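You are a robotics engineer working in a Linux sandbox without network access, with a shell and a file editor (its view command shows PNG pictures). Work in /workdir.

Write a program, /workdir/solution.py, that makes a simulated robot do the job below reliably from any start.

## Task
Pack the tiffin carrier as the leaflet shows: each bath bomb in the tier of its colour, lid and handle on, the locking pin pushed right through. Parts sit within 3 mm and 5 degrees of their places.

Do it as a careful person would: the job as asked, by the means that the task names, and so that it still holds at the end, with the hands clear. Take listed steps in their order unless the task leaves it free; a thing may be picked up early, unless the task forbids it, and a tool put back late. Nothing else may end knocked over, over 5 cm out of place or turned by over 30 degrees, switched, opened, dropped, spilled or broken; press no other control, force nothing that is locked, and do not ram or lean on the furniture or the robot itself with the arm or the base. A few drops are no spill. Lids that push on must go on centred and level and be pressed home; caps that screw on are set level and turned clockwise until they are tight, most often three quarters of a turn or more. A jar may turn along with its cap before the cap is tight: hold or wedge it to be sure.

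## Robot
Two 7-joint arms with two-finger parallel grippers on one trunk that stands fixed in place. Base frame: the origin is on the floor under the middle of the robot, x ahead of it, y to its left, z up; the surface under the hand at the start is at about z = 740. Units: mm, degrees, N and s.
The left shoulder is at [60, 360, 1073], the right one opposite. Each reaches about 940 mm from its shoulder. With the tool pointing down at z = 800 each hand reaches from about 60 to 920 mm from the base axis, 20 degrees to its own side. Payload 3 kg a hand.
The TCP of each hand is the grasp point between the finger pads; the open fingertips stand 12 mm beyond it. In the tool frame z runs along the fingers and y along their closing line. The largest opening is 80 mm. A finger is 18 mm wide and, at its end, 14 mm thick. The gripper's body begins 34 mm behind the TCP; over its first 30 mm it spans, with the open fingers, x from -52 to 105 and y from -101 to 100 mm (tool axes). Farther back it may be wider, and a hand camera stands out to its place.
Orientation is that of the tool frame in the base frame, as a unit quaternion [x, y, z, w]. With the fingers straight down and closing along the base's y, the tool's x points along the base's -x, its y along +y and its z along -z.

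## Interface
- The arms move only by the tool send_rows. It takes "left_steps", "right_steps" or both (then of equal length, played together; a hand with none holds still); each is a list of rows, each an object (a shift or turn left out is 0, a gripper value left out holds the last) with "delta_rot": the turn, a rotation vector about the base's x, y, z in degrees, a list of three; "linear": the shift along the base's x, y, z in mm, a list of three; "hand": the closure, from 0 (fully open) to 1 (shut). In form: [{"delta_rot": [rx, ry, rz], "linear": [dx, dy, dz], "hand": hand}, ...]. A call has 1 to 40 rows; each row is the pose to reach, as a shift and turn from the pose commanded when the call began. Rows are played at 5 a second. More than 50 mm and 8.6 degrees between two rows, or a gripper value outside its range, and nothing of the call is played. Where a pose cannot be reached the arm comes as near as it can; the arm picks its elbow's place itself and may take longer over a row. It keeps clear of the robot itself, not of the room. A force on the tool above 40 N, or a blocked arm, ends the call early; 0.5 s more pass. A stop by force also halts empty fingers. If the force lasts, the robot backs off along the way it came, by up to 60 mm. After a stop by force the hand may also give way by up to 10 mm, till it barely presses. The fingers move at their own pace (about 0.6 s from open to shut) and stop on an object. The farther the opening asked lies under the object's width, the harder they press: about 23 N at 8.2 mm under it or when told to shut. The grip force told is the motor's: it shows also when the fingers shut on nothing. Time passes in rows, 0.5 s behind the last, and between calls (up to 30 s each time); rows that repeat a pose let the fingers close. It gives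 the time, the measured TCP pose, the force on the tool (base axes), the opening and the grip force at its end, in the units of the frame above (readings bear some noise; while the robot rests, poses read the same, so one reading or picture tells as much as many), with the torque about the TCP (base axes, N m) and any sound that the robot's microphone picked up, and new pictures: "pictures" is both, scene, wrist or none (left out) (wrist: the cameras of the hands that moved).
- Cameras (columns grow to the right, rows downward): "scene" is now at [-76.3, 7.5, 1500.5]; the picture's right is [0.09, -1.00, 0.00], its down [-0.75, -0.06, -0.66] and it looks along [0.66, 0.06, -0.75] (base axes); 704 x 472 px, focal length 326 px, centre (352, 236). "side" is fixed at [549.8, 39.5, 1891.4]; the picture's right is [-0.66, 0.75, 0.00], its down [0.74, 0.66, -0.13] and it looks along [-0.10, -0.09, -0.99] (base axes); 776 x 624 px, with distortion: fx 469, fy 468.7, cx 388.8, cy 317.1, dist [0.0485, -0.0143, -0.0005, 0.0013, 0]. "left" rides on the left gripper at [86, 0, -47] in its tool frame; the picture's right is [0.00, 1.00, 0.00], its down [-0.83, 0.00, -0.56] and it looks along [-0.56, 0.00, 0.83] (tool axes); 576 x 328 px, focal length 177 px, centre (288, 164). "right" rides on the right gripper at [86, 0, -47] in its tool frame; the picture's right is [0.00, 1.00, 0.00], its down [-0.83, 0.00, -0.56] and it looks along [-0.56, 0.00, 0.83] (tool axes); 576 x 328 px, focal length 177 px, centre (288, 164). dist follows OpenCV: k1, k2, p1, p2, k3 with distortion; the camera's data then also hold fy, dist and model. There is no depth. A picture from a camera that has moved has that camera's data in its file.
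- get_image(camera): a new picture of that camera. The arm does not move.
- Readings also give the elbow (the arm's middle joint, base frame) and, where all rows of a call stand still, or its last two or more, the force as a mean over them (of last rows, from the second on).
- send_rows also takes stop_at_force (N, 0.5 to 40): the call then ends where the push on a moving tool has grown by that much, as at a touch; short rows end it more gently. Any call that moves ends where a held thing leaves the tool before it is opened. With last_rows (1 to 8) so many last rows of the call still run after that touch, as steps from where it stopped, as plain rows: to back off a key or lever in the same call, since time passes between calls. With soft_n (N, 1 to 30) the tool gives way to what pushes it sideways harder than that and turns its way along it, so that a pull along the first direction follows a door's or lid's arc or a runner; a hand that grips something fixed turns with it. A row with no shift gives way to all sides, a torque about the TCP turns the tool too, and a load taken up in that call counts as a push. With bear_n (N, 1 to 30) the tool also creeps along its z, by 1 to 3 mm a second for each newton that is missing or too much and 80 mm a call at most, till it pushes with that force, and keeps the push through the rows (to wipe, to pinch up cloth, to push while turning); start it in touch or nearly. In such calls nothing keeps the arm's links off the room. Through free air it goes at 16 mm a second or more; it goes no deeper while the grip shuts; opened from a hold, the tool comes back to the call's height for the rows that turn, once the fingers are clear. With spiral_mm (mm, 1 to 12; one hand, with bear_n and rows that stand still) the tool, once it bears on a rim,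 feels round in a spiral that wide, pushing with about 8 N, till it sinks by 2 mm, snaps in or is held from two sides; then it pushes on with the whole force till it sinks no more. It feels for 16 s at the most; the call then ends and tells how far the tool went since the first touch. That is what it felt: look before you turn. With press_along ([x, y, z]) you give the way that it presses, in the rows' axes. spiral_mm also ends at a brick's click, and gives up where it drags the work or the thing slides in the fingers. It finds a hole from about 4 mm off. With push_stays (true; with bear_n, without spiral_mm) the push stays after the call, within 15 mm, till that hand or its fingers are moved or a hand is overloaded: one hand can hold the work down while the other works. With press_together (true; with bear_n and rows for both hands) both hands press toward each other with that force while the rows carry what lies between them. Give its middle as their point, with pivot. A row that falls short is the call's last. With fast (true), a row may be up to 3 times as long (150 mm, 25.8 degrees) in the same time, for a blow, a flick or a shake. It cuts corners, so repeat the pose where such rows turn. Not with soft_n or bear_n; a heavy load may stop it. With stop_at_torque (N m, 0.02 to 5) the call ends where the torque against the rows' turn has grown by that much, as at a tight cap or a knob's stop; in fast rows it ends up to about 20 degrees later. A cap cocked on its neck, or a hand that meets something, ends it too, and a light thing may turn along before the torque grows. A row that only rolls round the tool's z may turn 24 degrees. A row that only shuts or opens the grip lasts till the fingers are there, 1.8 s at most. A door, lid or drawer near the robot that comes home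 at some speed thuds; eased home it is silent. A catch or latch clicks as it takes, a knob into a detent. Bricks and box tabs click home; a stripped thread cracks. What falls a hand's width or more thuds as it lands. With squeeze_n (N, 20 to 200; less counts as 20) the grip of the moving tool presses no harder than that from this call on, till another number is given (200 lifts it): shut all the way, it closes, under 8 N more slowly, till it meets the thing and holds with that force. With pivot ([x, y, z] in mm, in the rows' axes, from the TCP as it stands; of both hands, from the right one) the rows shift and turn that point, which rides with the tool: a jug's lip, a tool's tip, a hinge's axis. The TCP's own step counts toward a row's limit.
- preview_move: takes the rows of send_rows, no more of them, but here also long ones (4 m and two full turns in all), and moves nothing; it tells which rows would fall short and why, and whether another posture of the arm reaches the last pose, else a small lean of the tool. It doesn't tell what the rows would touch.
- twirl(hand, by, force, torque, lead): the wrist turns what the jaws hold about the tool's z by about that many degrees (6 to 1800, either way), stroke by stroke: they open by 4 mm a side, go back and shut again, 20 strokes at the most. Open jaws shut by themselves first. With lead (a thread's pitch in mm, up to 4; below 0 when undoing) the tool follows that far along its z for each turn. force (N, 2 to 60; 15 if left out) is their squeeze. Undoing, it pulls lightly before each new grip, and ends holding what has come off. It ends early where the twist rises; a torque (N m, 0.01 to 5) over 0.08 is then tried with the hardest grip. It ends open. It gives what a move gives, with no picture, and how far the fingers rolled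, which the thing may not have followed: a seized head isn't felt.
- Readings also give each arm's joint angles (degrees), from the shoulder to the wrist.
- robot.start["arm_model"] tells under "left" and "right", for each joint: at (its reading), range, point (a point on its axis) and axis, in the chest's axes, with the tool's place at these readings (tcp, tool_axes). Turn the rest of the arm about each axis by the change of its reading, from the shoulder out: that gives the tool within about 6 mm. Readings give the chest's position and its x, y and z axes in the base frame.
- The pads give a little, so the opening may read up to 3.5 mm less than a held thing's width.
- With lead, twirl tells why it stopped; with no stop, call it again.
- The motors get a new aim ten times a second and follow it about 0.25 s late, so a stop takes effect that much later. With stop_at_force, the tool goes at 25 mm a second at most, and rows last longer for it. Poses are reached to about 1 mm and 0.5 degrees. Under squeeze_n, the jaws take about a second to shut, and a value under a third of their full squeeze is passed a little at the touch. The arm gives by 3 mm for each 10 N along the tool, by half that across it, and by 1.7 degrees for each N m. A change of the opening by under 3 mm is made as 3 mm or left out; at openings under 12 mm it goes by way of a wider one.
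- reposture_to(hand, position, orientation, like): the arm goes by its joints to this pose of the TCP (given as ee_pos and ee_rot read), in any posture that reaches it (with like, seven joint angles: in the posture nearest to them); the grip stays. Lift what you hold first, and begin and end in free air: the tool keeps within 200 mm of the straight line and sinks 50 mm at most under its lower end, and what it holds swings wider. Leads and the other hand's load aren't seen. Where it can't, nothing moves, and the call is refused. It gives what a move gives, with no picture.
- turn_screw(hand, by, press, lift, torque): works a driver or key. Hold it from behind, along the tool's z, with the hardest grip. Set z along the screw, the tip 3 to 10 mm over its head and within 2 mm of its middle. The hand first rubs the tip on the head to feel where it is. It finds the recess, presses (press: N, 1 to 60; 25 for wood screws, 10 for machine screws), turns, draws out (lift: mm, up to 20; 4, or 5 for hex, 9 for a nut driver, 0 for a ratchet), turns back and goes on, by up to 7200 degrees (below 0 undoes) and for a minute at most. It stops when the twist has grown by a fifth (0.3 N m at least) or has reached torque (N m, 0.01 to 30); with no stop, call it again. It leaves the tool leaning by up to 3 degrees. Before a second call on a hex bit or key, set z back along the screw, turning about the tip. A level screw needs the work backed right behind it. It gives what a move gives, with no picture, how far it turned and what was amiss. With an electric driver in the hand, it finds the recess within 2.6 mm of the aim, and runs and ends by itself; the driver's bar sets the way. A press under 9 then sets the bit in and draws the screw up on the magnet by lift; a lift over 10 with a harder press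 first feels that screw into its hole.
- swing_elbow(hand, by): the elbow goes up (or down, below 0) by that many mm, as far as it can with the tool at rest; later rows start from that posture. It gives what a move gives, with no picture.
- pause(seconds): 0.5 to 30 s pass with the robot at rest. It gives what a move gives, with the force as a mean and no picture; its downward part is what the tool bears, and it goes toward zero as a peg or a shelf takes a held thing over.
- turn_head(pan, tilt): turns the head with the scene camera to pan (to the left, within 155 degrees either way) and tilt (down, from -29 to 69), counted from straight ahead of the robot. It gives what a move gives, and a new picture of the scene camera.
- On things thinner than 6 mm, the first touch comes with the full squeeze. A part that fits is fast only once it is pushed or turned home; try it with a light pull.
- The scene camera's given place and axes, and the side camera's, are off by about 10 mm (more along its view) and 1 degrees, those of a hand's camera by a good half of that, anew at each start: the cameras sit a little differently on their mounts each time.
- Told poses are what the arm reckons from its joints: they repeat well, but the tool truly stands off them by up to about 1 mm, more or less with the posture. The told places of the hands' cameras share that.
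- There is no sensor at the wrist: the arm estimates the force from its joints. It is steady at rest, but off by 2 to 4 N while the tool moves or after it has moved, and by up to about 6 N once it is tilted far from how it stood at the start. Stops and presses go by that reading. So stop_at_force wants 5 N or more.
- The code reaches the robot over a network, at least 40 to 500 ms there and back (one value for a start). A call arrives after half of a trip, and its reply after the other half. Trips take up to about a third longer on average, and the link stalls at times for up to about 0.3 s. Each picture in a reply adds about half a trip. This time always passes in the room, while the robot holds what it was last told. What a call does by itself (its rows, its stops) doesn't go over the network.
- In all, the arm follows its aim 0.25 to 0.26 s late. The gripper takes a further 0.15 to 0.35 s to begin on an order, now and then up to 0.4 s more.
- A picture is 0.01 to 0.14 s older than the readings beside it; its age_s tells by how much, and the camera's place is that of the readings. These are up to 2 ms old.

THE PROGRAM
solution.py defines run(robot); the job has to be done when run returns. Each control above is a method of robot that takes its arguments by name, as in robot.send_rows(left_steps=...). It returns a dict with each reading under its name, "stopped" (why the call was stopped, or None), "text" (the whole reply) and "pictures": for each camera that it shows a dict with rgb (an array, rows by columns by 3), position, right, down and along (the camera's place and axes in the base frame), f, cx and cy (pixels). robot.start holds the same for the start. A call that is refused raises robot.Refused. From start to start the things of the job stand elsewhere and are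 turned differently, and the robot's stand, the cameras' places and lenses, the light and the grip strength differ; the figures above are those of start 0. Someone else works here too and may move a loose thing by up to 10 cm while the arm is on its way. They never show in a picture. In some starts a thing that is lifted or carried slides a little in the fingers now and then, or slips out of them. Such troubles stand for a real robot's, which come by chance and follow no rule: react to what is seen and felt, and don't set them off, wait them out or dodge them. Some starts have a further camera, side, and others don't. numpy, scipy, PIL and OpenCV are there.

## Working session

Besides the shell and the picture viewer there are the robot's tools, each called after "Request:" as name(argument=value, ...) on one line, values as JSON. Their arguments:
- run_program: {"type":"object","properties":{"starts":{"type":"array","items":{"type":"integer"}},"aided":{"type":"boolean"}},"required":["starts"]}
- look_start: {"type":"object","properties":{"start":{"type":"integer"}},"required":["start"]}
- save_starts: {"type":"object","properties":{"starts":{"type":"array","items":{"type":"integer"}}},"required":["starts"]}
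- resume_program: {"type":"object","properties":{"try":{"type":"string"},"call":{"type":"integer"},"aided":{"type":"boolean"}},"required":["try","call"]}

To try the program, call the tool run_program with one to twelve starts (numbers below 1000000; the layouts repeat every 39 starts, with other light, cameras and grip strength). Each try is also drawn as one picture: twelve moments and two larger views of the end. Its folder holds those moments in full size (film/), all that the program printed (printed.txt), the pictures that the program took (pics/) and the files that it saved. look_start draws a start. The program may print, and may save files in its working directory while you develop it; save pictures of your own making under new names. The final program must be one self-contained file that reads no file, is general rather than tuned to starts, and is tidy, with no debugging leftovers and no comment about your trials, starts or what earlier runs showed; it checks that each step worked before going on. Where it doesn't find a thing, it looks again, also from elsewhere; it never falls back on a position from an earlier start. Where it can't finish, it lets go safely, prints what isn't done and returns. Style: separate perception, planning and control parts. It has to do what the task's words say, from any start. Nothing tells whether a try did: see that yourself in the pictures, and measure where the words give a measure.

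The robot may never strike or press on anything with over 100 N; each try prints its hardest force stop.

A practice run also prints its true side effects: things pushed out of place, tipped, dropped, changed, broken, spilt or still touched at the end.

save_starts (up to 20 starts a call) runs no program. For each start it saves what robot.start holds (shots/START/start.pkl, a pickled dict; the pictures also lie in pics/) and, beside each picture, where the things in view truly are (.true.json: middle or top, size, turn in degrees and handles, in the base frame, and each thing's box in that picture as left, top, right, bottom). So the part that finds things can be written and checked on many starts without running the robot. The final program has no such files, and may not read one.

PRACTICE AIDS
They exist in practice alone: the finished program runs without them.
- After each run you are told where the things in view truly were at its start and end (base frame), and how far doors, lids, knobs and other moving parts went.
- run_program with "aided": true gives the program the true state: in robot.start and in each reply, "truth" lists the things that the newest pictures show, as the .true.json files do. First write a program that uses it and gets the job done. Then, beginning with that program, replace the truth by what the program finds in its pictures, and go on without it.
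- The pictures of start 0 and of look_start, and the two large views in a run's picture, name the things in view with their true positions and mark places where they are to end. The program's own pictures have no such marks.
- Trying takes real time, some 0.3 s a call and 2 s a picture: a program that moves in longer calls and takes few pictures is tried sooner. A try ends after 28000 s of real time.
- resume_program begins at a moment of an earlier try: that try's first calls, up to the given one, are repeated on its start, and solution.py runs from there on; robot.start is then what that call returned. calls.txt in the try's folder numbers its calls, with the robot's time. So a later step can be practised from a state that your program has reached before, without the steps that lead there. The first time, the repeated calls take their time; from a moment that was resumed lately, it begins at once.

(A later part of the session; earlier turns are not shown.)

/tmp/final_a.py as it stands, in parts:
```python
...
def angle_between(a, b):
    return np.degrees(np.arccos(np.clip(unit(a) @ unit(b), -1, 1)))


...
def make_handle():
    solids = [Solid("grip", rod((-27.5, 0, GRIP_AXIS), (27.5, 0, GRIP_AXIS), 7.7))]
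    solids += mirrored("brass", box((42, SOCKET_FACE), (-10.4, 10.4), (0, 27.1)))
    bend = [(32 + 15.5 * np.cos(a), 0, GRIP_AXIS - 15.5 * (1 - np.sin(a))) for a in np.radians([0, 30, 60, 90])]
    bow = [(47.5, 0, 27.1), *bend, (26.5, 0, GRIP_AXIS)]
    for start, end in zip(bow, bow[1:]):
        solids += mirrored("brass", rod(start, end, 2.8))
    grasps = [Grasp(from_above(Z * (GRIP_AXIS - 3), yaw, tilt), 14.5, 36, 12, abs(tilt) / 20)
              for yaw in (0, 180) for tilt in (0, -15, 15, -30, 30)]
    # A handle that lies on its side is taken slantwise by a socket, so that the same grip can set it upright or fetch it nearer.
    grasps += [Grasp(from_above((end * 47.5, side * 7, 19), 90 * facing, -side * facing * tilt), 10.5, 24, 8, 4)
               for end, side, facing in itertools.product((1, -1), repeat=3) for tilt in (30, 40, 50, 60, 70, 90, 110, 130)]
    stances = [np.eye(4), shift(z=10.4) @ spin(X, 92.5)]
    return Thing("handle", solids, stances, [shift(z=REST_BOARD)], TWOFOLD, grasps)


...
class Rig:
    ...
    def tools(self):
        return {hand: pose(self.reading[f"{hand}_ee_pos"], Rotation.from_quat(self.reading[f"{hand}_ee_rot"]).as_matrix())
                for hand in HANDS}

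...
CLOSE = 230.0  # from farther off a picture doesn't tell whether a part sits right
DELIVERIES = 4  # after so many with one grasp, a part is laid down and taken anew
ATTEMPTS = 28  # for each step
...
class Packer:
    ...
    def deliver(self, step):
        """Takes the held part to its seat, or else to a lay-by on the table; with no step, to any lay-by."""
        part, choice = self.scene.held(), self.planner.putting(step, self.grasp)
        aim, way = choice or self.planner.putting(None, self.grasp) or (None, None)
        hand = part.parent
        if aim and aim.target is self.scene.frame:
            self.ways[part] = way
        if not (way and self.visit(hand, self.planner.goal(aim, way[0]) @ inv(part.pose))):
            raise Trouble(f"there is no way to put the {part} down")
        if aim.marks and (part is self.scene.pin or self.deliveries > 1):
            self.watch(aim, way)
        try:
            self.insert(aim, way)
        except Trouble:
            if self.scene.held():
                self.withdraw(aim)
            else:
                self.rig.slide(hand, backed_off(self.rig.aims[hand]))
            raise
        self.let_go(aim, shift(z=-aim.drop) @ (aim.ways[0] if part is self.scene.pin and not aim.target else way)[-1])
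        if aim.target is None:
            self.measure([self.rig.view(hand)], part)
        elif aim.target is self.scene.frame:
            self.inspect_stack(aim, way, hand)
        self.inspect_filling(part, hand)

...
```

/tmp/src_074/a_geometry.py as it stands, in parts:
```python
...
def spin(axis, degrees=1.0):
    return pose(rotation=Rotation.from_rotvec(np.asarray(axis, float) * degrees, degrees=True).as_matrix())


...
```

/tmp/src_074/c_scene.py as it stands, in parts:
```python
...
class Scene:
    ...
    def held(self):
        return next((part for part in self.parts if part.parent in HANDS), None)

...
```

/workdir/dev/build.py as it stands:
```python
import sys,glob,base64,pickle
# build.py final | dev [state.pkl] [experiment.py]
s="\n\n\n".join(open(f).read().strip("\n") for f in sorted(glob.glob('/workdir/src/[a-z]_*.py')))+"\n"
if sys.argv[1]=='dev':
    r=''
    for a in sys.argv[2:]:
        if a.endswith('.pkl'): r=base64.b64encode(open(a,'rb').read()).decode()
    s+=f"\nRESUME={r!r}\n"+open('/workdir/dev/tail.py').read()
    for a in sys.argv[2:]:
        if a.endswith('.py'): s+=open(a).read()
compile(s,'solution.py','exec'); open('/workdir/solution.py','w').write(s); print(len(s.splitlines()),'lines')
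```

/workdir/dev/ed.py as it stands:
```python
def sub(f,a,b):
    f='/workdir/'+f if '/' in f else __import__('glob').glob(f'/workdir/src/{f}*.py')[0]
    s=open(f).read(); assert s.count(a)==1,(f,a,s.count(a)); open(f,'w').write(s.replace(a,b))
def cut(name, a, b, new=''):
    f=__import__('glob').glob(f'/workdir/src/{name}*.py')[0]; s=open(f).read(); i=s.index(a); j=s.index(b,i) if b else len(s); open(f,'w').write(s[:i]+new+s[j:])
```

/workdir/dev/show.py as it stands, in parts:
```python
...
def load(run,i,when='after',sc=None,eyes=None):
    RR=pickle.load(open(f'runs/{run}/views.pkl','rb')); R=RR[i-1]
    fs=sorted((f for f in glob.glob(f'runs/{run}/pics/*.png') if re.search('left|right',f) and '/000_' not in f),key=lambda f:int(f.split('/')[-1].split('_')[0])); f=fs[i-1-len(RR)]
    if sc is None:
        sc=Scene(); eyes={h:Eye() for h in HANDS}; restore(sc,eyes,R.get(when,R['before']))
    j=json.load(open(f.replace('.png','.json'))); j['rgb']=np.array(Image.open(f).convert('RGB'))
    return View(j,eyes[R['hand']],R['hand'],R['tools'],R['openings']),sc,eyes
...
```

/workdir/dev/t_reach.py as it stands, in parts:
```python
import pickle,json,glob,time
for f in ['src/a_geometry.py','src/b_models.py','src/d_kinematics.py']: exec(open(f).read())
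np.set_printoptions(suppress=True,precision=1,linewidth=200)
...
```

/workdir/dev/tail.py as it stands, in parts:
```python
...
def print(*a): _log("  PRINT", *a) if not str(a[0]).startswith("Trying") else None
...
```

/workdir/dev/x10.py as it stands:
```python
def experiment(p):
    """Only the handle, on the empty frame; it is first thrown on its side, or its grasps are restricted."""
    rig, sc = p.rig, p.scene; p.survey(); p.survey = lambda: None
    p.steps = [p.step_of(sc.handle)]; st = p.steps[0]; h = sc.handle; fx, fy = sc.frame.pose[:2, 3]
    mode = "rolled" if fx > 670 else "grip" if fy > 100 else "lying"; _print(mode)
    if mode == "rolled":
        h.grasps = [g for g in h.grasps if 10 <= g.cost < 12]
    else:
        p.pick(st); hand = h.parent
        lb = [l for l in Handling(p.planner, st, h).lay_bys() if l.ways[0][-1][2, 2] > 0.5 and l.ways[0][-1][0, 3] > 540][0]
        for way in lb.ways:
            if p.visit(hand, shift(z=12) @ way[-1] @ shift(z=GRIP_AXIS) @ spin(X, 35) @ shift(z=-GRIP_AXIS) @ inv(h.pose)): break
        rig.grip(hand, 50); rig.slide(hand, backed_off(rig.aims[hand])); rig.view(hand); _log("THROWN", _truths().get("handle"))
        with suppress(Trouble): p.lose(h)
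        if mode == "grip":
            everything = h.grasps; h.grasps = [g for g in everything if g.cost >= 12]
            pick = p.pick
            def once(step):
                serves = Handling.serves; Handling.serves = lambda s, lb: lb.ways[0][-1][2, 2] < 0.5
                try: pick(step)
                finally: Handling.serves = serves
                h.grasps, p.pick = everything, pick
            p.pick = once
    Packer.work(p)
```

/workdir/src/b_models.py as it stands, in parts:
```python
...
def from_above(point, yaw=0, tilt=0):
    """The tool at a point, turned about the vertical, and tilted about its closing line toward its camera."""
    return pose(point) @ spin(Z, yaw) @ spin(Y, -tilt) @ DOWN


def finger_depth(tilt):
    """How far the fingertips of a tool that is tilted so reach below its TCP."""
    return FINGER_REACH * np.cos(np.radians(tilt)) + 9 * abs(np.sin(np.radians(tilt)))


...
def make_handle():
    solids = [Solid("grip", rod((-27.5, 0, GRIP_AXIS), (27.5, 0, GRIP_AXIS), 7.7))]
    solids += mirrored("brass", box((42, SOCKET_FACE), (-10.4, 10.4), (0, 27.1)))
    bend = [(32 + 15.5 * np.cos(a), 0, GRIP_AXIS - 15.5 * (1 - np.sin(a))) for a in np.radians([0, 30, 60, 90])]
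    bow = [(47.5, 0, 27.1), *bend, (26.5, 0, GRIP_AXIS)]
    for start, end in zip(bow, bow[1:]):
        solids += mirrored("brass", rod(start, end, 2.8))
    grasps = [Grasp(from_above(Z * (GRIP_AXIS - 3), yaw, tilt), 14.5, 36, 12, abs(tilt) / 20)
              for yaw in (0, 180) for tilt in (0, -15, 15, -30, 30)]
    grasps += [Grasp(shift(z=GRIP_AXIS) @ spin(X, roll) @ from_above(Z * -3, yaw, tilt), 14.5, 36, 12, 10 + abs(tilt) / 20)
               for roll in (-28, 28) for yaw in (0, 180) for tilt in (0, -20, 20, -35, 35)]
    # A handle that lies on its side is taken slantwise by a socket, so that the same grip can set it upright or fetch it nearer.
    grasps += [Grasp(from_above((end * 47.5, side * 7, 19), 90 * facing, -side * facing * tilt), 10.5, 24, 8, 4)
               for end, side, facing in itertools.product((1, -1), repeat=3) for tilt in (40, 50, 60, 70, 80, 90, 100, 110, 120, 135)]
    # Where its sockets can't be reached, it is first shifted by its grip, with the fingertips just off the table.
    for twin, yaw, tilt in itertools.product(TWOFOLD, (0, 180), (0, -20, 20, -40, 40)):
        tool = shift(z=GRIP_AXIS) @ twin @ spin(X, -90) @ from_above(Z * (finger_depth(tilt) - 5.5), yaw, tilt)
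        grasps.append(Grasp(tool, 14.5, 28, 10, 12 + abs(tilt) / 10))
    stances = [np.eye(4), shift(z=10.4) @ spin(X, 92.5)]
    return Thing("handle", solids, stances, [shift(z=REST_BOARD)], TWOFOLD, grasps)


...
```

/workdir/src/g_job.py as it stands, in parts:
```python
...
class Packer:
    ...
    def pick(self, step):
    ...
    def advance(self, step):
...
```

```bash
cd /workdir && cat dev/lg.sh; echo; dev/lg.sh 075_start69 56 82 'XXXX' 200; echo; dev/lg.sh 075_start30 56 100 'XXXX' 200; echo; dev/lg.sh 075_start3 84 104 'XXXX' 200
```

```text
#!/bin/bash
# lg.sh run from to : compact log
awk -v a=$2 -v b=$3 '{n=$1; gsub(/[][]/,"",n); if (n+0>=a && n+0<=b) print}' runs/$1/log.txt | sed -E 's/  +/ /g; s/bath //g; s/\[ /[/g; s/ \]/]/g; s/ [0-9.]+s / /; s/@None//g; s/ tilt 0.0//g; s/-0\. /0 /g; s/0\. /0 /g' | grep -v "${4:-slide True}" | cut -c1-${5:-190}

[56] route left [534. 236. 817.] [534. 266. 817.] [18] 0s
[59] go left [534. 266. 817.] [0.6 0.3] [52 23 -37 139 33 26 58] dq 41.0
[60] route left [534. 266. 817.] [532. 100 817.] [18] 0s
[63] go left [532. 100 817.] [0.7 0.2] [39 24 -9 129 8 27 -46] dq 10.0
[64] route left [531. 99. 817.] [542. 118. 817.] [10] 0s
[65] go left [542. 118. 817.] [0.7 0.2] [52 26 -24 128 22 29 21] dq 26.0
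[66] survey edge 420.0 [-2.7 2.4 -6.3 0.8 -0.2 -0.] [1.9 -0.3 3.8 -0.1 -0.2 0.1] 
[67] grip left 36 -> 36.4 0.0
[67] route left [542. 118. 816.] [542. 118. 1036.] [822. 69. 878.] [822. 69. 858.] [7, 10, 1] 0s
[70] go left [822. 69. 858.] [0.7 0.2] [29 58 -14 65 21 44 -24] dq 17.0
[71] pic [21] handle [834.9 60.6 740.3] yaw 145.2 tilt 0.3 sup 0.75/121 ERR [0.7 -0.4 -0.2] 0.2
[72] slide True miss [0 0.5 0.5 -0.1 0 0.2] F [1.2 -1.2 1.]
[73] pic [21, 22] handle [835.2 60.3 740.3] yaw 145.3 tilt 0.3 sup 0.73/257 ERR [1. -0.7 -0.2] 0.3
[74] slide True miss [0.5 0.2 -0.1 -0.1 0 0.2] F [1.2 -1.9 0.8]
[75] grip left 0 -> 15.1 40.0
[76] STOPPED send_rows stopped in row 3 (left hand): the held thing left the tool; the commanded pose is now the 
[76] LOSE handle {'name': 'tiffin handle', 'centre': [840.0, 66.0, 778.0], 'size': [106.0, 21.0, 76.0], 'yaw': -32.0, 'tilt': 0, 'foot_top_z': [740.0, 816.0]}
[76] TROUBLE the handle has left the fingers
[76] route left [835. 60 840.] [835. 60 860.] [400 430 1330.] [1, 22] 0s
[80] elbow left 13 [23.5 4.5] [12 -35 -14 112 -9 102 -2]
[80] go left [400 430 1330.] [0.5 0.3] [12 -35 -14 112 -9 102 -2] dq 24.0

[57] go right [400 -430 1330.] [0.5 0.4] [-7 -33 -3 112 -2 101 -9] dq 5.0
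[57] route left [400 430 1330.] [533. 236. 817.] [17] 0s
[59] go left [533. 236. 817.] [0.5 0.1] [27 19 -11 139 9 23 -62] dq 12.0
[60] route left [532. 236. 817.] [533. 267. 817.] [18] 0s
[62] go left [533. 267. 817.] [0.4 0.1] [53 23 -38 139 33 26 58] dq 42.0
[63] route left [532. 267. 817.] [530 100 817.] [18] 0s
[65] go left [530 100 817.] [0.7 0.2] [38 24 -8 129 7 27 -46] dq 9.0
[66] route left [530 100 816.] [541. 118. 817.] [11] 0s
[67] go left [541. 118. 817.] [0.3 0.3] [52 26 -23 129 22 29 22] dq 25.0
[68] survey edge 415.0 [-5.5 3. -0.1 -0.7 0.4 0.4] [-0.6 -7.1 7.3 -0.1 -0.1 0.5] 
[69] grip left 36 -> 36.3 0.1
[69] route left [540 118. 817.] [540 118. 1037.] [822. 69. 857.] [7, 10] 0s
[73] go left [822. 69. 857.] [0.6 0.4] [30 59 -15 64 22 46 -25] dq 19.0
[74] pic [21] handle [834.8 60.6 739.6] yaw 145.3 tilt 0.1 sup 0.77/134 ERR [0.8 -0.3 -0.8] 0.3
[75] slide True miss [-0.1 -0.6 0.3 -0.1 -0.3 -0.] F [1.2 0.6 0.9]
[76] pic [21, 22] handle [834.6 60.8 739.6] yaw 145.2 tilt 0.1 sup 0.73/286 ERR [0.5 -0.1 -0.8] 0.2
[77] slide True miss [-0.1 -0.8 -0.1 -0.1 -0.3 -0.1] F [0.4 -0.8 1.]
[78] grip left 0 -> 15.4 28.1
[80] pic [23] handle@left slip [-0.6 0 0.9 0.2 0.1 0.1] sup 0.85/131 ERR [0.8 -0.9 -1.7] 0.3
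[80] NOROUTE left [806. 81. 817.] [40.7 146.7] [28 65 -14 55 21 48 -23] dq 127.0
[80] route left [834. 62. 839.] [834. 62. 884.] [400 430 1330.] [2, 34] 0s
[84] go left [400 430 1330.] [0.7 0.4] [25 -37 -22 111 -14 104 4] dq 37.0
[85] reposture left [-11. -32.8 -0.4 111.8 -0.4 101.3 -11.5]
[85] NOROUTE left [806. 81. 817.] [741.5 175.2] [-11 -33 0 112 0 101 -12] dq 139.0
[85] route left [399. 430 1330.] [804. 79. 907.] [804. 79. 817.] [20, 3] 0s
[88] go left [804. 79. 817.] [0.6 0.2] [5 57 19 79 34 25 -12] dq 6.0
[89] grip left 50 -> 50.4 0.1
[91] THROWN {'name': 'tiffin handle', 'centre': [802.0, 57.0, 750.0], 'size': [106.0, 21.0, 76.0], 'yaw': 2.0, 'tilt': 94, 'foot_top_z': [737.0, 763.0]}
[91] LOSE handle {'name': 'tiffin handle', 'centre': [802.0, 57.0, 750.0], 'size': [106.0, 21.0, 76.0], 'yaw': 2.0, 'tilt': 94, 'foot_top_z': [737.0, 763.0]}
[91] TROUBLE the handle isn't where it was
[91] ADVANCE handle None [handle]
[91] route left [790 109. 861.] [743. 71. 1012.] [6] 0s
[94] go left [743. 71. 1012.] [0.8 0.4] [25 39 -3 70 2 71 22] dq 3.0
[95] route left [743. 71. 1012.] [754. 40 1012.] [6] 0s
[96] go left [754. 40 1012.] [0.7 0.3] [30 46 -8 59 6 76 62] dq 8.0
[97] route left [754. 40 1012.] [774. 117. 1012.] [14] 0s
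[98] go left [774. 117. 1012.] [0.7 0.3] [14 43 8 63 -6 74 -49] dq 8.0
[99] FIND [25, 26, 27] handle 0.9148148148148149 ERR [0.6 0.8 -1.1] 0.6 T94
[99] cpu 2s
[99] ADVANCE handle None []
[99] LOSE handle {'name': 'tiffin handle', 'centre': [802.0, 57.0, 750.0], 'size': [106.0, 21.0, 76.0], 'yaw': 2.0, 'tilt': 94, 'foot_top_z': [737.0, 763.0]}
[99] TROUBLE the handle can't be taken as it seems to lie
[99] ADVANCE handle None [handle]
[99] route left [775. 117. 1012.] [756. 20 1012.] [9] 0s

[84] pic [23] handle@right slip [-0.6 -0.7 0.2 0.3 0.3 0.7] sup 0.85/104 ERR [0.8 0.2 -1.1] -0.3
[84] route right [842. -161. 793.] [842. -161. 813.] [517. -267. 804.] [517. -267. 784.] [1, 17, 1] 1s
[90] go right [517. -267. 784.] [0.5 0.4] [-2 22 11 141 -26 20 -58] dq 19.0
[91] grip right 50 -> 50.3 0.1
[93] THROWN {'name': 'tiffin handle', 'centre': [560.0, -290.0, 750.0], 'size': [106.0, 21.0, 76.0], 'yaw': -1.0, 'tilt': 94, 'foot_top_z': [737.0, 763.0]}
[93] LOSE handle {'name': 'tiffin handle', 'centre': [560.0, -290.0, 750.0], 'size': [106.0, 21.0, 76.0], 'yaw': -1.0, 'tilt': 94, 'foot_top_z': [737.0, 763.0]}
[93] TROUBLE the handle isn't where it was
[93] ADVANCE handle None [handle]
[93] route right [517. -263. 838.] [517. -263. 858.] [517. -257. 892.] [1, 12] 0s
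[96] go right [517. -257. 892.] [0.7 0.3] [0 5 12 144 -2 32 14] dq 13.0
[97] route right [517. -257. 891.] [574. -304. 892.] [13] 0s
[98] go right [574. -304. 892.] [0.6 0.3] [-12 12 17 134 -6 35 -90] dq 18.0
[99] route right [574. -304. 891.] [528. -226. 892.] [18] 0s
[101] go right [528. -226. 892.] [0.6 0.5] [8 7 7 140 -1 32 57] dq 8.0
[102] FIND [25, 26, 27] handle 0.8989637305699482 ERR [0.5 0.2 -1.3] 0.3 T94
[102] cpu 2s
[102] ADVANCE handle None []
[102] LOSE handle {'name': 'tiffin handle', 'centre': [560.0, -290.0, 750.0], 'size': [106.0, 21.0, 76.0], 'yaw': -1.0, 'tilt': 94, 'foot_top_z': [737.0, 763.0]}
[102] TROUBLE the handle can't be taken as it seems to lie
[102] ADVANCE handle None [handle]
[102] route right [528. -226. 892.] [513. -252. 892.] [6] 0s
[103] go right [513. -252. 892.] [0.3 0.3] [4 4 9 144 -1 32 14] dq 9.0
[104] route right [513. -253. 892.] [569. -300 892.] [13] 0s
```

```bash
cd /workdir && for s in $(seq 0 38); do python - $s <<'EOF'
import sys,json,glob
s=int(sys.argv[1]); T={}
for f in glob.glob(f'/workdir/shots/{s}/pics/*.true.json'):
    for t in json.load(open(f))['things']: T[t['name'].replace('tiffin ','')]=t
h=T.get('handle'); print(s,[round(x) for x in h['centre']],h['yaw'],h['tilt'],end=' | ') if h else None
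EOF
done; echo; grep -l "handle has left" runs/0[5-7]*/log.txt runs/0[5-7]*/printed.txt 2>/dev/null | tr '\n' ' '
```

```text
0 [593, -155, 786] -79.0 0 | 1 [599, -177, 778] -112.0 0 | 2 [605, -64, 782] 139.0 5 | 3 [862, -119, 778] 72.0 0 | 4 [596, -146, 778] 52.0 0 | 5 [548, -221, 778] 0.0 0 | 6 [788, -79, 753] -62.0 97 | 7 [618, -134, 778] -103.0 0 | 8 [722, -224, 782] -140.0 5 | 9 [634, -84, 786] -101.0 0 | 10 [613, -152, 786] -105.0 0 | 11 [604, -81, 782] -115.0 5 | 12 [605, -256, 778] 63.0 0 | 13 [635, -169, 778] 81.0 0 | 14 [687, -126, 778] -89.0 0 | 15 [621, -210, 778] -134.0 0 | 16 [651, -112, 753] -80.0 99 | 17 [639, -53, 786] -87.0 0 | 18 [584, 0, 786] -128.0 0 | 19 [614, -74, 786] -98.0 0 | 20 [639, -133, 786] -88.0 0 | 21 [668, -219, 782] -73.0 5 | 22 [577, 37, 786] -53.0 0 | 23 [639, -148, 786] -57.0 0 | 24 [644, -260, 753] -78.0 97 | 25 [615, 26, 786] -104.0 0 | 26 [699, 112, 786] -111.0 0 | 27 [584, -77, 782] 95.0 5 | 28 [592, -61, 782] -37.0 5 | 29 [631, 121, 778] 147.0 0 | 30 [834, 61, 778] -35.0 0 | 31 [748, -125, 778] -172.0 0 | 32 [585, -46, 786] -73.0 0 | 33 [577, -223, 786] -91.0 0 | 34 [483, -220, 786] -82.0 0 | 35 [732, -246, 782] 167.0 5 | 36 [617, -285, 778] 44.0 0 | 37 [690, -48, 782] 170.0 5 | 38 [699, -203, 778] -90.0 0 | 
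runs/053_start160/log.txt runs/061_start175/log.txt runs/066_start195/log.txt runs/072_start233/log.txt runs/073_start279/log.txt runs/075_start69/log.txt runs/053_start160/printed.txt runs/066_start195/printed.txt runs/072_start233/printed.txt runs/073_start279/printed.txt runs/074_start1005/printed.txt runs/075_start69/printed.txt 
```

```bash
cd /workdir && python - <<'EOF'
exec(open('dev/ed.py').read())
sub('b_models', "twin @ spin(X, -90) @ from_above(Z * (finger_depth(tilt) - 5.5), yaw, tilt)", "twin @ spin(X, -93) @ from_above(Z * (finger_depth(tilt) - 4.3), yaw, tilt)")
s=open('dev/x10.py').read().replace("and l.ways[0][-1][0, 3] > 540","and 440 < l.ways[0][-1][0, 3] < 640").replace('"grip" if fy > 100','"grip" if fy > 90')
s=s.replace("        p.pick(st); hand = h.parent\n","        while not sc.held():\n            with suppress(Trouble): p.advance(st)\n        hand = h.parent\n")
open('dev/x10.py','w').write(s)
EOF
dev/lg.sh 075_start0 92 165 'slide True\|route\|grip ' 170; python dev/build.py dev dev/x10.py
```

```text
[92] go right [713. -162. 892.] [0.6 0.4] [32 36 -17 95 13 51 49] dq 17.0
[93] FIND [25, 26, 27] handle 0.8072916666666666 ERR [-0.5 0.3 -0.7] 0.3 T94
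[93] cpu 2s
[93] ADVANCE handle None []
[97] elbow right 19 [7.3 4.3] [-7 61 22 72 20 49 -100]
[97] go right [801. -185. 803.] [0.3 0.2] [-7 61 22 72 20 49 -100] dq 7.0
[98] pic [28] handle [753.3 -135.5 751.9] yaw 0.3 tilt 93.9 sup 0.72/194 ERR [-0.5 0.1 -0.7] 0.3 T94
[100] pic [28, 29] handle [753.1 -135.3 751.9] yaw 0.5 tilt 93.9 sup 0.62/384 ERR [-0.5 0.3 -0.7] 0.5 T94
[104] pic [30] handle@right slip [-1. 0.4 0.5 0.3 -0.4 0.] sup 0.56/151 ERR [-1.2 0.5 -1.4] 0.1 T94
[104] cpu 1s
[104] ADVANCE handle right []
[109] go right [641. 96. 963.] [0.8 0.3] [54 32 -13 101 -87 35 -59] dq 5.0
[109] align [0 0 202.7]
[110] pic [31] frame [644.9 47.4 740.] yaw -94.5 sup 0.76/29 ERR [0.9 -0.6 -0.1] -0.5
[110] pic [31] handle@right slip [-0.1 -0.4 0.6 0.3 -0.2 0.2] sup 0.88/150 ERR [0.7 0.6 0.1] -0.3 T1
[112] pic [32] frame [644.9 47.6 740.] yaw -94.3 sup 0.69/31 ERR [0.9 -0.4 -0.1] -0.3
[112] pic [32] handle@right slip [0.1 -0.2 0.8 0.3 -0.1 0.2] sup 0.88/151 ERR [0.9 0.7 -0.1] -0.4 T1
[112] left [-0.1 -0.2 0.3 -0.2 0.3 0.1]
[113] align [0 0 190.7]
[114] pic [33] frame [644.8 47.4 740.] yaw -94.4 sup 0.81/31 ERR [0.8 -0.6 -0.1] -0.4
[114] pic [33] handle@right slip [0.2 -0.4 0.7 0.4 -0.1 0.4] sup 0.90/149 ERR [0 0.7 -0.8] -0.3 T1
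[116] pic [34] frame [644.5 47.3 740.] yaw -93.7 sup 0.66/33 ERR [0.5 -0.7 -0.1] 0.3
[116] pic [34] handle@right slip [0.1 -0.4 0.8 0.3 0 0.3] sup 0.89/149 ERR [0.8 0.9 -0.6] -0.3 T1
[118] pic [35] frame [643.1 45.6 740.] yaw -92.5 sup 0.62/27 ERR [-0.9 -2.4 -0.1] 1.5
[118] pic [35] handle@right slip [0.2 -0.2 0.8 0.3 0.1 0.3] sup 0.88/148 ERR [0.2 0.5 -0.9] 0.2 T1
[120] pic [36] frame [642.3 46. 740.] yaw -91.3 sup 0.67/34 ERR [-1.7 -2. -0.1] 2.7
[120] pic [36] handle@right slip [0.1 -0.3 0.9 0.2 0 0.3] sup 0.88/146 ERR [0.3 -0.1 -0.3] -0.3
[122] pic [37] frame [642.3 46.5 740.] yaw -91.6 sup 0.70/32 ERR [-1.7 -1.5 -0.1] 2.4
[122] pic [37] handle@right slip [-0.3 -0.3 0.6 0.1 0 0.3] sup 0.91/147 ERR [0.1 0 -0.8] -0.3
[122] left [0.2 0.5 0 0 0 -0.3]
[123] STOPPED send_rows stopped in row 4 (right hand): the force on the tool changed by as much as was asked; the 
[123] slide False miss [-0.3 -0.3 -8.6 -0.3 0.3 -0.] F [-2.7 1.6 0.2]
[124] pic [38] handle@right slip [0 -0.3 0.5 0.1 0 0.3] sup 0.90/149 ERR [0.1 0.1 -0.3] -0.4
[124] at [-0.2 -0.2 188.2] ERR [-1.5 -1.9 -0.1] 2.4
[124] TROUBLE the handle is caught
[125] ADVANCE handle right []
[128] go right [636. 94. 962.] [0.5 0.4] [53 31 -13 102 -90 33 -58] dq 4.0
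[130] go left [669. 197. 1068.] [0.8 0.3] [47 21 -46 100 47 76 -114] dq 50.0
[131] align [0 0 202.7]
[133] pic [40, 41] frame [644.4 47. 740.] yaw -93.9 sup 0.81/111 ERR [0.4 -1. -0.1] 0.1
[133] pic [40, 41] handle@right slip [0 -0.7 0.2 0.3 0 0.4] sup 0.79/211 ERR [0 0.3 -0.2] -0.4 T1
[136] pic [42, 43] frame [644.5 47.4 740.] yaw -94.0 sup 0.84/103 ERR [0.5 -0.6 -0.1] 0.0
[136] pic [42, 43] handle@right slip [0.1 -0.2 0.5 0.2 -0.1 0.4] sup 0.76/209 ERR [0.2 -0.1 -0.1] -0.3 T1
[139] pic [44, 45] frame [644.4 47.2 740.] yaw -93.8 sup 0.81/104 ERR [0.4 -0.8 -0.1] 0.2
[139] pic [44, 45] handle@right slip [0.4 -0.4 0.5 0.2 -0.1 0.5] sup 0.81/211 ERR [0.5 0 -0.3] -0.3
[139] left [0.4 -0.3 0.5 -0.1 -0.3 0.4]
[140] align [0 0 190.7]
[142] pic [46, 47] frame [644.2 46.5 740.] yaw -93.9 sup 0.83/100 ERR [0.2 -1.5 -0.1] 0.1
[142] pic [46, 47] handle@right slip [0.4 -0.5 0.4 0.3 0.1 0.4] sup 0.83/200 ERR [0 0.8 -0.] 0.1
[145] pic [48, 49] frame [644.4 47.1 740.] yaw -93.8 sup 0.79/101 ERR [0.4 -0.9 -0.1] 0.2
[145] pic [48, 49] handle@right slip [0.3 -0.3 0.7 0.1 0.1 0.4] sup 0.84/200 ERR [0.2 0.7 -0.5] 0.1
[148] pic [50, 51] frame [644.4 47.1 740.] yaw -93.9 sup 0.78/103 ERR [0.4 -0.9 -0.1] 0.1
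[148] pic [50, 51] handle@right slip [0.1 -0.3 0.6 0.3 -0.1 0.4] sup 0.81/200 ERR [0.3 -0.3 -0.4] 0.1 T1
[148] left [0.4 0.7 -0.4 0.3 -0.3 -0.1]
[151] pic [52, 53] handle@right slip [0.1 -0.1 0.8 0.2 0 0.4] sup 0.82/199 ERR [0.6 -0.4 -0.7] 0.1 T1
[151] at [0.7 -0.2 179.9] ERR [0.7 0.2 -0.1] 0.1
[154] pic [54, 55] handle@right slip [0.2 0 1. 0.3 0 0.5] sup 0.83/197 ERR [1. -0.3 -0.1] 0.1 T1
[154] at [0.3 0.4 164.4] ERR [0.6 -0.1 -0.1] -0.0
[157] track [56] handle@frame [0.4 0.8 163.8] yaw 179.5 tilt 0.7 sup 0.90/184 ERR [1. -0.2 -0.7] -0.2 T1
[157] cpu True ERR [0.6 0.1 0.] 0.3 T1
[159] go left [400 430 1330.] [0.4 0.3] [23 -36 -21 111 -13 103 3] dq 35.0
[160] reposture left [-10.8 -32.6 -0.5 111.7 -0.3 101.2 -11.6]
[163] go right [400 -430 1330.] [0.7 0.4] [24 -37 -22 111 -13 103 4] dq 36.0
[164] reposture right [-11. -32.7 -0.6 111.6 0.1 101.2 -11.8]
2195 lines
```

Request:
run_program(starts=[30,69,3,9], aided=true)

```text
start 30: the program ran to its end; ended at 393 s after 210 calls; force stops 0; side effects: none; picture: runs/076_start30/film.png
truly, at the start (base frame, mm): tiffin frame middle [643.0, 31.0, 834.0], turned -85.0 degrees; green tier middle [745.0, 474.0, 759.0], turned 113.0 degrees; green bath bomb middle [525.0, 115.0, 751.0], turned 83.0 degrees; yellow tier middle [527.0, 252.0, 759.0], turned -91.0 degrees; yellow bath bomb middle [465.0, -143.0, 751.0], turned -88.0 degrees; pink tier middle [778.0, 236.0, 759.0], turned -77.0 degrees; pink bath bomb middle [624.0, -145.0, 751.0], turned -12.0 degrees; blue tier middle [596.0, 418.0, 759.0], turned 134.0 degrees; blue bath bomb middle [521.0, -36.0, 751.0], turned 1.0 degrees; tiffin lid middle [637.0, -264.0, 755.0], turned -67.0 degrees; tiffin handle middle [834.0, 61.0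, 778.0], turned -35.0 degrees; locking pin middle [751.0, -74.0, 763.0], turned -100.0 degrees; handle rest middle [775.0, -74.0, 752.0], turned -100.0 degrees
truly, at the end (base frame, mm): tiffin frame middle [643.0, 31.0, 834.0], turned -85.0 degrees; green tier middle [745.0, 474.0, 759.0], turned 113.0 degrees; green bath bomb middle [525.0, 115.0, 751.0], turned 83.0 degrees; yellow tier middle [527.0, 252.0, 759.0], turned -91.0 degrees; yellow bath bomb middle [465.0, -143.0, 751.0], turned -88.0 degrees; pink tier middle [778.0, 236.0, 759.0], turned -77.0 degrees; pink bath bomb middle [624.0, -145.0, 751.0], turned -12.0 degrees; blue tier middle [596.0, 418.0, 759.0], turned 134.0 degrees; blue bath bomb middle [521.0, -36.0, 751.0], turned 1.0 degrees; tiffin lid middle [637.0, -264.0, 755.0], turned -67.0 degrees; tiffin handle middle [644.0, 31.0, 942.0], turned -85.0 degrees; locking pin middle [751.0, -74.0, 763.0], turned -100.0 degrees
lying
calls 210 pics 65 undone [] troubles ["90:handle isn't where it was", '158:handle is caught', "171:handle isn't over its place"] moves []

start 69: the program ran to its end; ended at 381 s after 188 calls; force stops 0; side effects: none; picture: runs/076_start69/film.png
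truly, at the start (base frame, mm): tiffin frame middle [643.0, 31.0, 834.0], turned -85.0 degrees; green tier middle [745.0, 474.0, 759.0], turned 113.0 degrees; green bath bomb middle [525.0, 115.0, 751.0], turned 83.0 degrees; yellow tier middle [527.0, 252.0, 759.0], turned -91.0 degrees; yellow bath bomb middle [465.0, -143.0, 751.0], turned -88.0 degrees; pink tier middle [778.0, 236.0, 759.0], turned -77.0 degrees; pink bath bomb middle [624.0, -145.0, 751.0], turned -12.0 degrees; blue tier middle [596.0, 418.0, 759.0], turned 134.0 degrees; blue bath bomb middle [521.0, -36.0, 751.0], turned 1.0 degrees; tiffin lid middle [637.0, -264.0, 755.0], turned -67.0 degrees; tiffin handle middle [834.0, 61.0, 778.0], turned -35.0 degrees; locking pin middle [751.0, -74.0, 763.0], turned -100.0 degrees; handle rest middle [775.0, -74.0, 752.0], turned -100.0 degrees; leaflet middle [1008.0, 126.0, 873.0], turned -93.0 degrees
truly, at the end (base frame, mm): tiffin frame middle [643.0, 31.0, 834.0], turned -85.0 degrees; green tier middle [745.0, 474.0, 759.0], turned 113.0 degrees; green bath bomb middle [525.0, 115.0, 751.0], turned 83.0 degrees; yellow tier middle [527.0, 252.0, 759.0], turned -91.0 degrees; yellow bath bomb middle [465.0, -143.0, 751.0], turned -88.0 degrees; pink tier middle [778.0, 236.0, 759.0], turned -77.0 degrees; pink bath bomb middle [624.0, -145.0, 751.0], turned -12.0 degrees; blue tier middle [596.0, 418.0, 759.0], turned 134.0 degrees; blue bath bomb middle [521.0, -36.0, 751.0], turned 1.0 degrees; tiffin lid middle [637.0, -264.0, 755.0], turned -67.0 degrees; tiffin handle middle [644.0, 31.0, 942.0], turned -85.0 degrees; locking pin middle [751.0, -74.0, 763.0], turned -100.0 degrees
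lying
calls 188 pics 62 undone [] troubles ["88:handle isn't where it was", '152:handle is caught'] moves []

start 3: the program ran to its end; ended at 253 s after 128 calls; force stops 0; side effects: none; picture: runs/076_start3/film.png
truly, at the start (base frame, mm): tiffin frame middle [597.0, 156.0, 834.0], turned -102.0 degrees; green tier middle [761.0, 459.0, 759.0], turned -23.0 degrees; green bath bomb middle [493.0, 47.0, 751.0], turned -82.0 degrees; yellow tier middle [544.0, 318.0, 759.0], turned -7.0 degrees; yellow bath bomb middle [527.0, -151.0, 751.0], turned 117.0 degrees; pink tier middle [762.0, 197.0, 759.0], turned 149.0 degrees; pink bath bomb middle [639.0, -82.0, 751.0], turned -65.0 degrees; blue tier middle [578.0, 467.0, 759.0], turned -62.0 degrees; blue bath bomb middle [600.0, 15.0, 751.0], turned 96.0 degrees; tiffin lid middle [725.0, -215.0, 755.0], turned -138.0 degrees; tiffin handle middle [862.0, -119.0, 778.0], turned 72.0 degrees; locking pin middle [741.0, -66.0, 753.0], turned -96.0 degrees; handle rest middle [736.0, -28.0, 752.0], turned -96.0 degrees
truly, at the end (base frame, mm): tiffin frame middle [597.0, 156.0, 834.0], turned -102.0 degrees; green tier middle [761.0, 459.0, 759.0], turned -23.0 degrees; green bath bomb middle [493.0, 47.0, 751.0], turned -82.0 degrees; yellow tier middle [544.0, 318.0, 759.0], turned -7.0 degrees; yellow bath bomb middle [527.0, -151.0, 751.0], turned 117.0 degrees; pink tier middle [762.0, 197.0, 759.0], turned 149.0 degrees; pink bath bomb middle [639.0, -82.0, 751.0], turned -65.0 degrees; blue tier middle [578.0, 467.0, 759.0], turned -62.0 degrees; blue bath bomb middle [600.0, 15.0, 751.0], turned 96.0 degrees; tiffin lid middle [725.0, -215.0, 755.0], turned -138.0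 degrees; tiffin handle middle [597.0, 156.0, 942.0], turned 77.0 degrees; locking pin middle [741.0, -66.0, 753.0], turned -96.0 degrees
grip
calls 128 pics 38 undone [] troubles ["86:handle isn't where it was"] moves []

start 9: the program ran to its end; ended at 280 s after 135 calls; force stops 0; side effects: none; picture: runs/076_start9/film.png
truly, at the start (base frame, mm): tiffin frame middle [573.0, 100.0, 834.0], turned -110.0 degrees; green tier middle [604.0, 484.0, 759.0], turned 145.0 degrees; green bath bomb middle [405.0, 141.0, 751.0], turned -173.0 degrees; yellow tier middle [468.0, 261.0, 759.0], turned -15.0 degrees; yellow bath bomb middle [514.0, -115.0, 751.0], turned 107.0 degrees; pink tier middle [621.0, 330.0, 759.0], turned -108.0 degrees; pink bath bomb middle [416.0, -102.0, 751.0], turned -1.0 degrees; blue tier middle [389.0, 542.0, 759.0], turned 130.0 degrees; blue bath bomb middle [396.0, 69.0, 751.0], turned -4.0 degrees; tiffin lid middle [650.0, -216.0, 755.0], turned -95.0 degrees; tiffin handle middle [634.0, -84.0, 786.0], turned -101.0 degrees; locking pin middle [586.0, -73.0, 763.0], turned -87.0 degrees; handle rest middle [608.0, -68.0, 752.0], turned -87.0 degrees; leaflet middle [830.0, 62.0, 873.0], turned -91.0 degrees
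truly, at the end (base frame, mm): tiffin frame middle [573.0, 100.0, 834.0], turned -110.0 degrees; green tier middle [604.0, 484.0, 759.0], turned 145.0 degrees; green bath bomb middle [345.0, 212.0, 751.0], turned 174.0 degrees; yellow tier middle [468.0, 261.0, 759.0], turned -15.0 degrees; yellow bath bomb middle [514.0, -115.0, 751.0], turned 107.0 degrees; pink tier middle [621.0, 330.0, 759.0], turned -108.0 degrees; pink bath bomb middle [416.0, -102.0, 751.0], turned -1.0 degrees; blue tier middle [389.0, 542.0, 759.0], turned 130.0 degrees; blue bath bomb middle [396.0, 69.0, 751.0], turned -4.0 degrees; tiffin lid middle [650.0, -216.0, 755.0], turned -95.0 degrees; tiffin handle middle [573.0, 99.0, 942.0], turned -110.0 degrees; locking pin middle [586.0, -73.0, 763.0], turned -87.0 degrees
grip
calls 135 pics 36 undone [] troubles ["92:handle isn't where it was"] moves ['47:green bath bomb:71', '50:green bath bomb:22']
```

```bash
cd /workdir && python - <<'EOF'
exec(open('dev/ed.py').read())
sub('g_job', '''        if aim.marks and (part is self.scene.pin or self.deliveries > 1):
''', '''        slanted = angle_between(self.rig.tools[hand][:3, 2], -Z) > SLANTED
        if aim.marks and (part is self.scene.pin or slanted or self.deliveries > 1):
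''')
sub('g_job', '''DELIVERIES = 4 ''', '''SLANTED = 40.0  # the camera of a tool that leans more sees too little of the frame by itself
DELIVERIES = 4 ''')
sub('b_models', "    # A handle that lies on its side is taken slantwise by a socket, so that the same grip can set it upright or fetch it nearer.\n", "    # A handle that lies on its side is taken slantwise by a socket, so that the same grip can set it on the frame.\n")
EOF
python dev/build.py final; awk '{ if (length($0)>m) m=length($0) } END {print m}' solution.py; python -m pyflakes solution.py 2>&1 | head; diff /tmp/final_a.py solution.py; cp solution.py /tmp/final_b.py
```

```text
2060 lines
134
python3.13: No module named pyflakes
294a295,299
> def finger_depth(tilt):
>     """How far the fingertips of a tool that is tilted so reach below its TCP."""
>     return FINGER_REACH * np.cos(np.radians(tilt)) + 9 * abs(np.sin(np.radians(tilt)))
> 
> 
326,327c331
<         sin, cos = np.sin(np.radians(tilt)), np.cos(np.radians(tilt))
<         point = (44.5 + FINGER_REACH * sin + 9 * cos, 0, 2.5 + FINGER_REACH * cos + 9 * sin)
---
>         point = (44.5 + finger_depth(90 - tilt), 0, 2.5 + finger_depth(tilt))
358c362,364
<     # A handle that lies on its side is taken slantwise by a socket, so that the same grip can set it upright or fetch it nearer.
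---
>     grasps += [Grasp(shift(z=GRIP_AXIS) @ spin(X, roll) @ from_above(Z * -3, yaw, tilt), 14.5, 36, 12, 10 + abs(tilt) / 20)
>                for roll in (-28, 28) for yaw in (0, 180) for tilt in (0, -20, 20, -35, 35)]
>     # A handle that lies on its side is taken slantwise by a socket, so that the same grip can set it on the frame.
360c366,370
<                for end, side, facing in itertools.product((1, -1), repeat=3) for tilt in (30, 40, 50, 60, 70, 90, 110, 130)]
---
>                for end, side, facing in itertools.product((1, -1), repeat=3) for tilt in (40, 50, 60, 70, 80, 90, 100, 110, 120, 135)]
>     # Where its sockets can't be reached, it is first shifted by its grip, with the fingertips just off the table.
>     for twin, yaw, tilt in itertools.product(TWOFOLD, (0, 180), (0, -20, 20, -40, 40)):
>         tool = shift(z=GRIP_AXIS) @ twin @ spin(X, -93) @ from_above(Z * (finger_depth(tilt) - 4.3), yaw, tilt)
>         grasps.append(Grasp(tool, 14.5, 28, 10, 12 + abs(tilt) / 10))
371c381
<         back = extra + 1 + FINGER_REACH * np.sin(np.radians(tilt)) + 9 * np.cos(np.radians(tilt))
---
>         back = extra + 1 + finger_depth(90 - tilt)
377,378c387,388
<         height = 0.04 * x - 5 + FINGER_REACH * np.cos(np.radians(tilt)) + 9 * abs(np.sin(np.radians(tilt)))
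<         grasps.append(Grasp(from_above((x, 0, height), yaw, tilt), 4.3, 16, 9, 3 + x / 25 + abs(tilt) / 5))
---
>         point = (x, 0, 0.04 * x - 5 + finger_depth(tilt))
>         grasps.append(Grasp(from_above(point, yaw, tilt), 4.3, 16, 9, 3 + x / 25 + abs(tilt) / 5))
1042a1053,1056
>     def stretch(self):
>         """Allows a straighter elbow and more twist in the forearm, for a part that can't be handled otherwise."""
>         self.usable[3, 0], self.usable[4] = 30, (-118, 118)
> 
1109a1124
> CENTRED = (2.0, 3.5)  # the same for a bath bomb, whose place in its tier is harder to measure
1147c1162
< def seated(step):
---
> def seated(step, limits=SEATED):
1155c1170
<     return (norm(misses.reshape(-1, 2, 3), axis=2) < SEATED).all(1).any()
---
>     return (norm(misses.reshape(-1, 2, 3), axis=2) < limits).all(1).any()
1630a1646
> SLANTED = 40.0  # the camera of a tool that leans more sees too little of the frame by itself
1814a1831,1832
>             for arm in self.planner.kinematics.values():
>                 arm.stretch()
1950c1968
<                     if seated(self.step_of(bomb)):
---
>                     if seated(self.step_of(bomb), CENTRED):
1964c1982,1983
<         if aim.marks and (part is self.scene.pin or self.deliveries > 1):
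---
>         slanted = angle_between(self.rig.tools[hand][:3, 2], -Z) > SLANTED
>         if aim.marks and (part is self.scene.pin or slanted or self.deliveries > 1):
1984,1986c2003,2007
<         """Whether to leave a step be. A bath bomb that won't come to its tier's middle is left inside as it is."""
<         part, target = step[:2]
<         return seated(step) or (part in self.scene.bombs and part.parent is target and self.attempts[part] > ATTEMPTS / 2)
---
>         """Whether to leave a step be. A bath bomb that won't come to its tier's middle is at last left inside as it is."""
>         part, spent = step.part, self.attempts[step.part] / ATTEMPTS
>         if part not in self.scene.bombs or 0.25 < spent <= 0.5:
>             return seated(step)
>         return seated(step, CENTRED) if spent <= 0.25 else part.parent is step.target
```

```bash
cd /workdir && python - <<'EOF'
exec(open('dev/ed.py').read())
sub('b_models', "for tilt in (40, 50, 60, 70, 80, 90, 100, 110, 120, 135)]", "for tilt in range(40, 140, 10)]")
EOF
python dev/build.py final; awk '{ if (length($0)>m) m=length($0) } END {print m}' solution.py; cp solution.py /tmp/final_b.py; rm -rf /tmp/src_077; cp -r src /tmp/src_077
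```

```text
2060 lines
132
```

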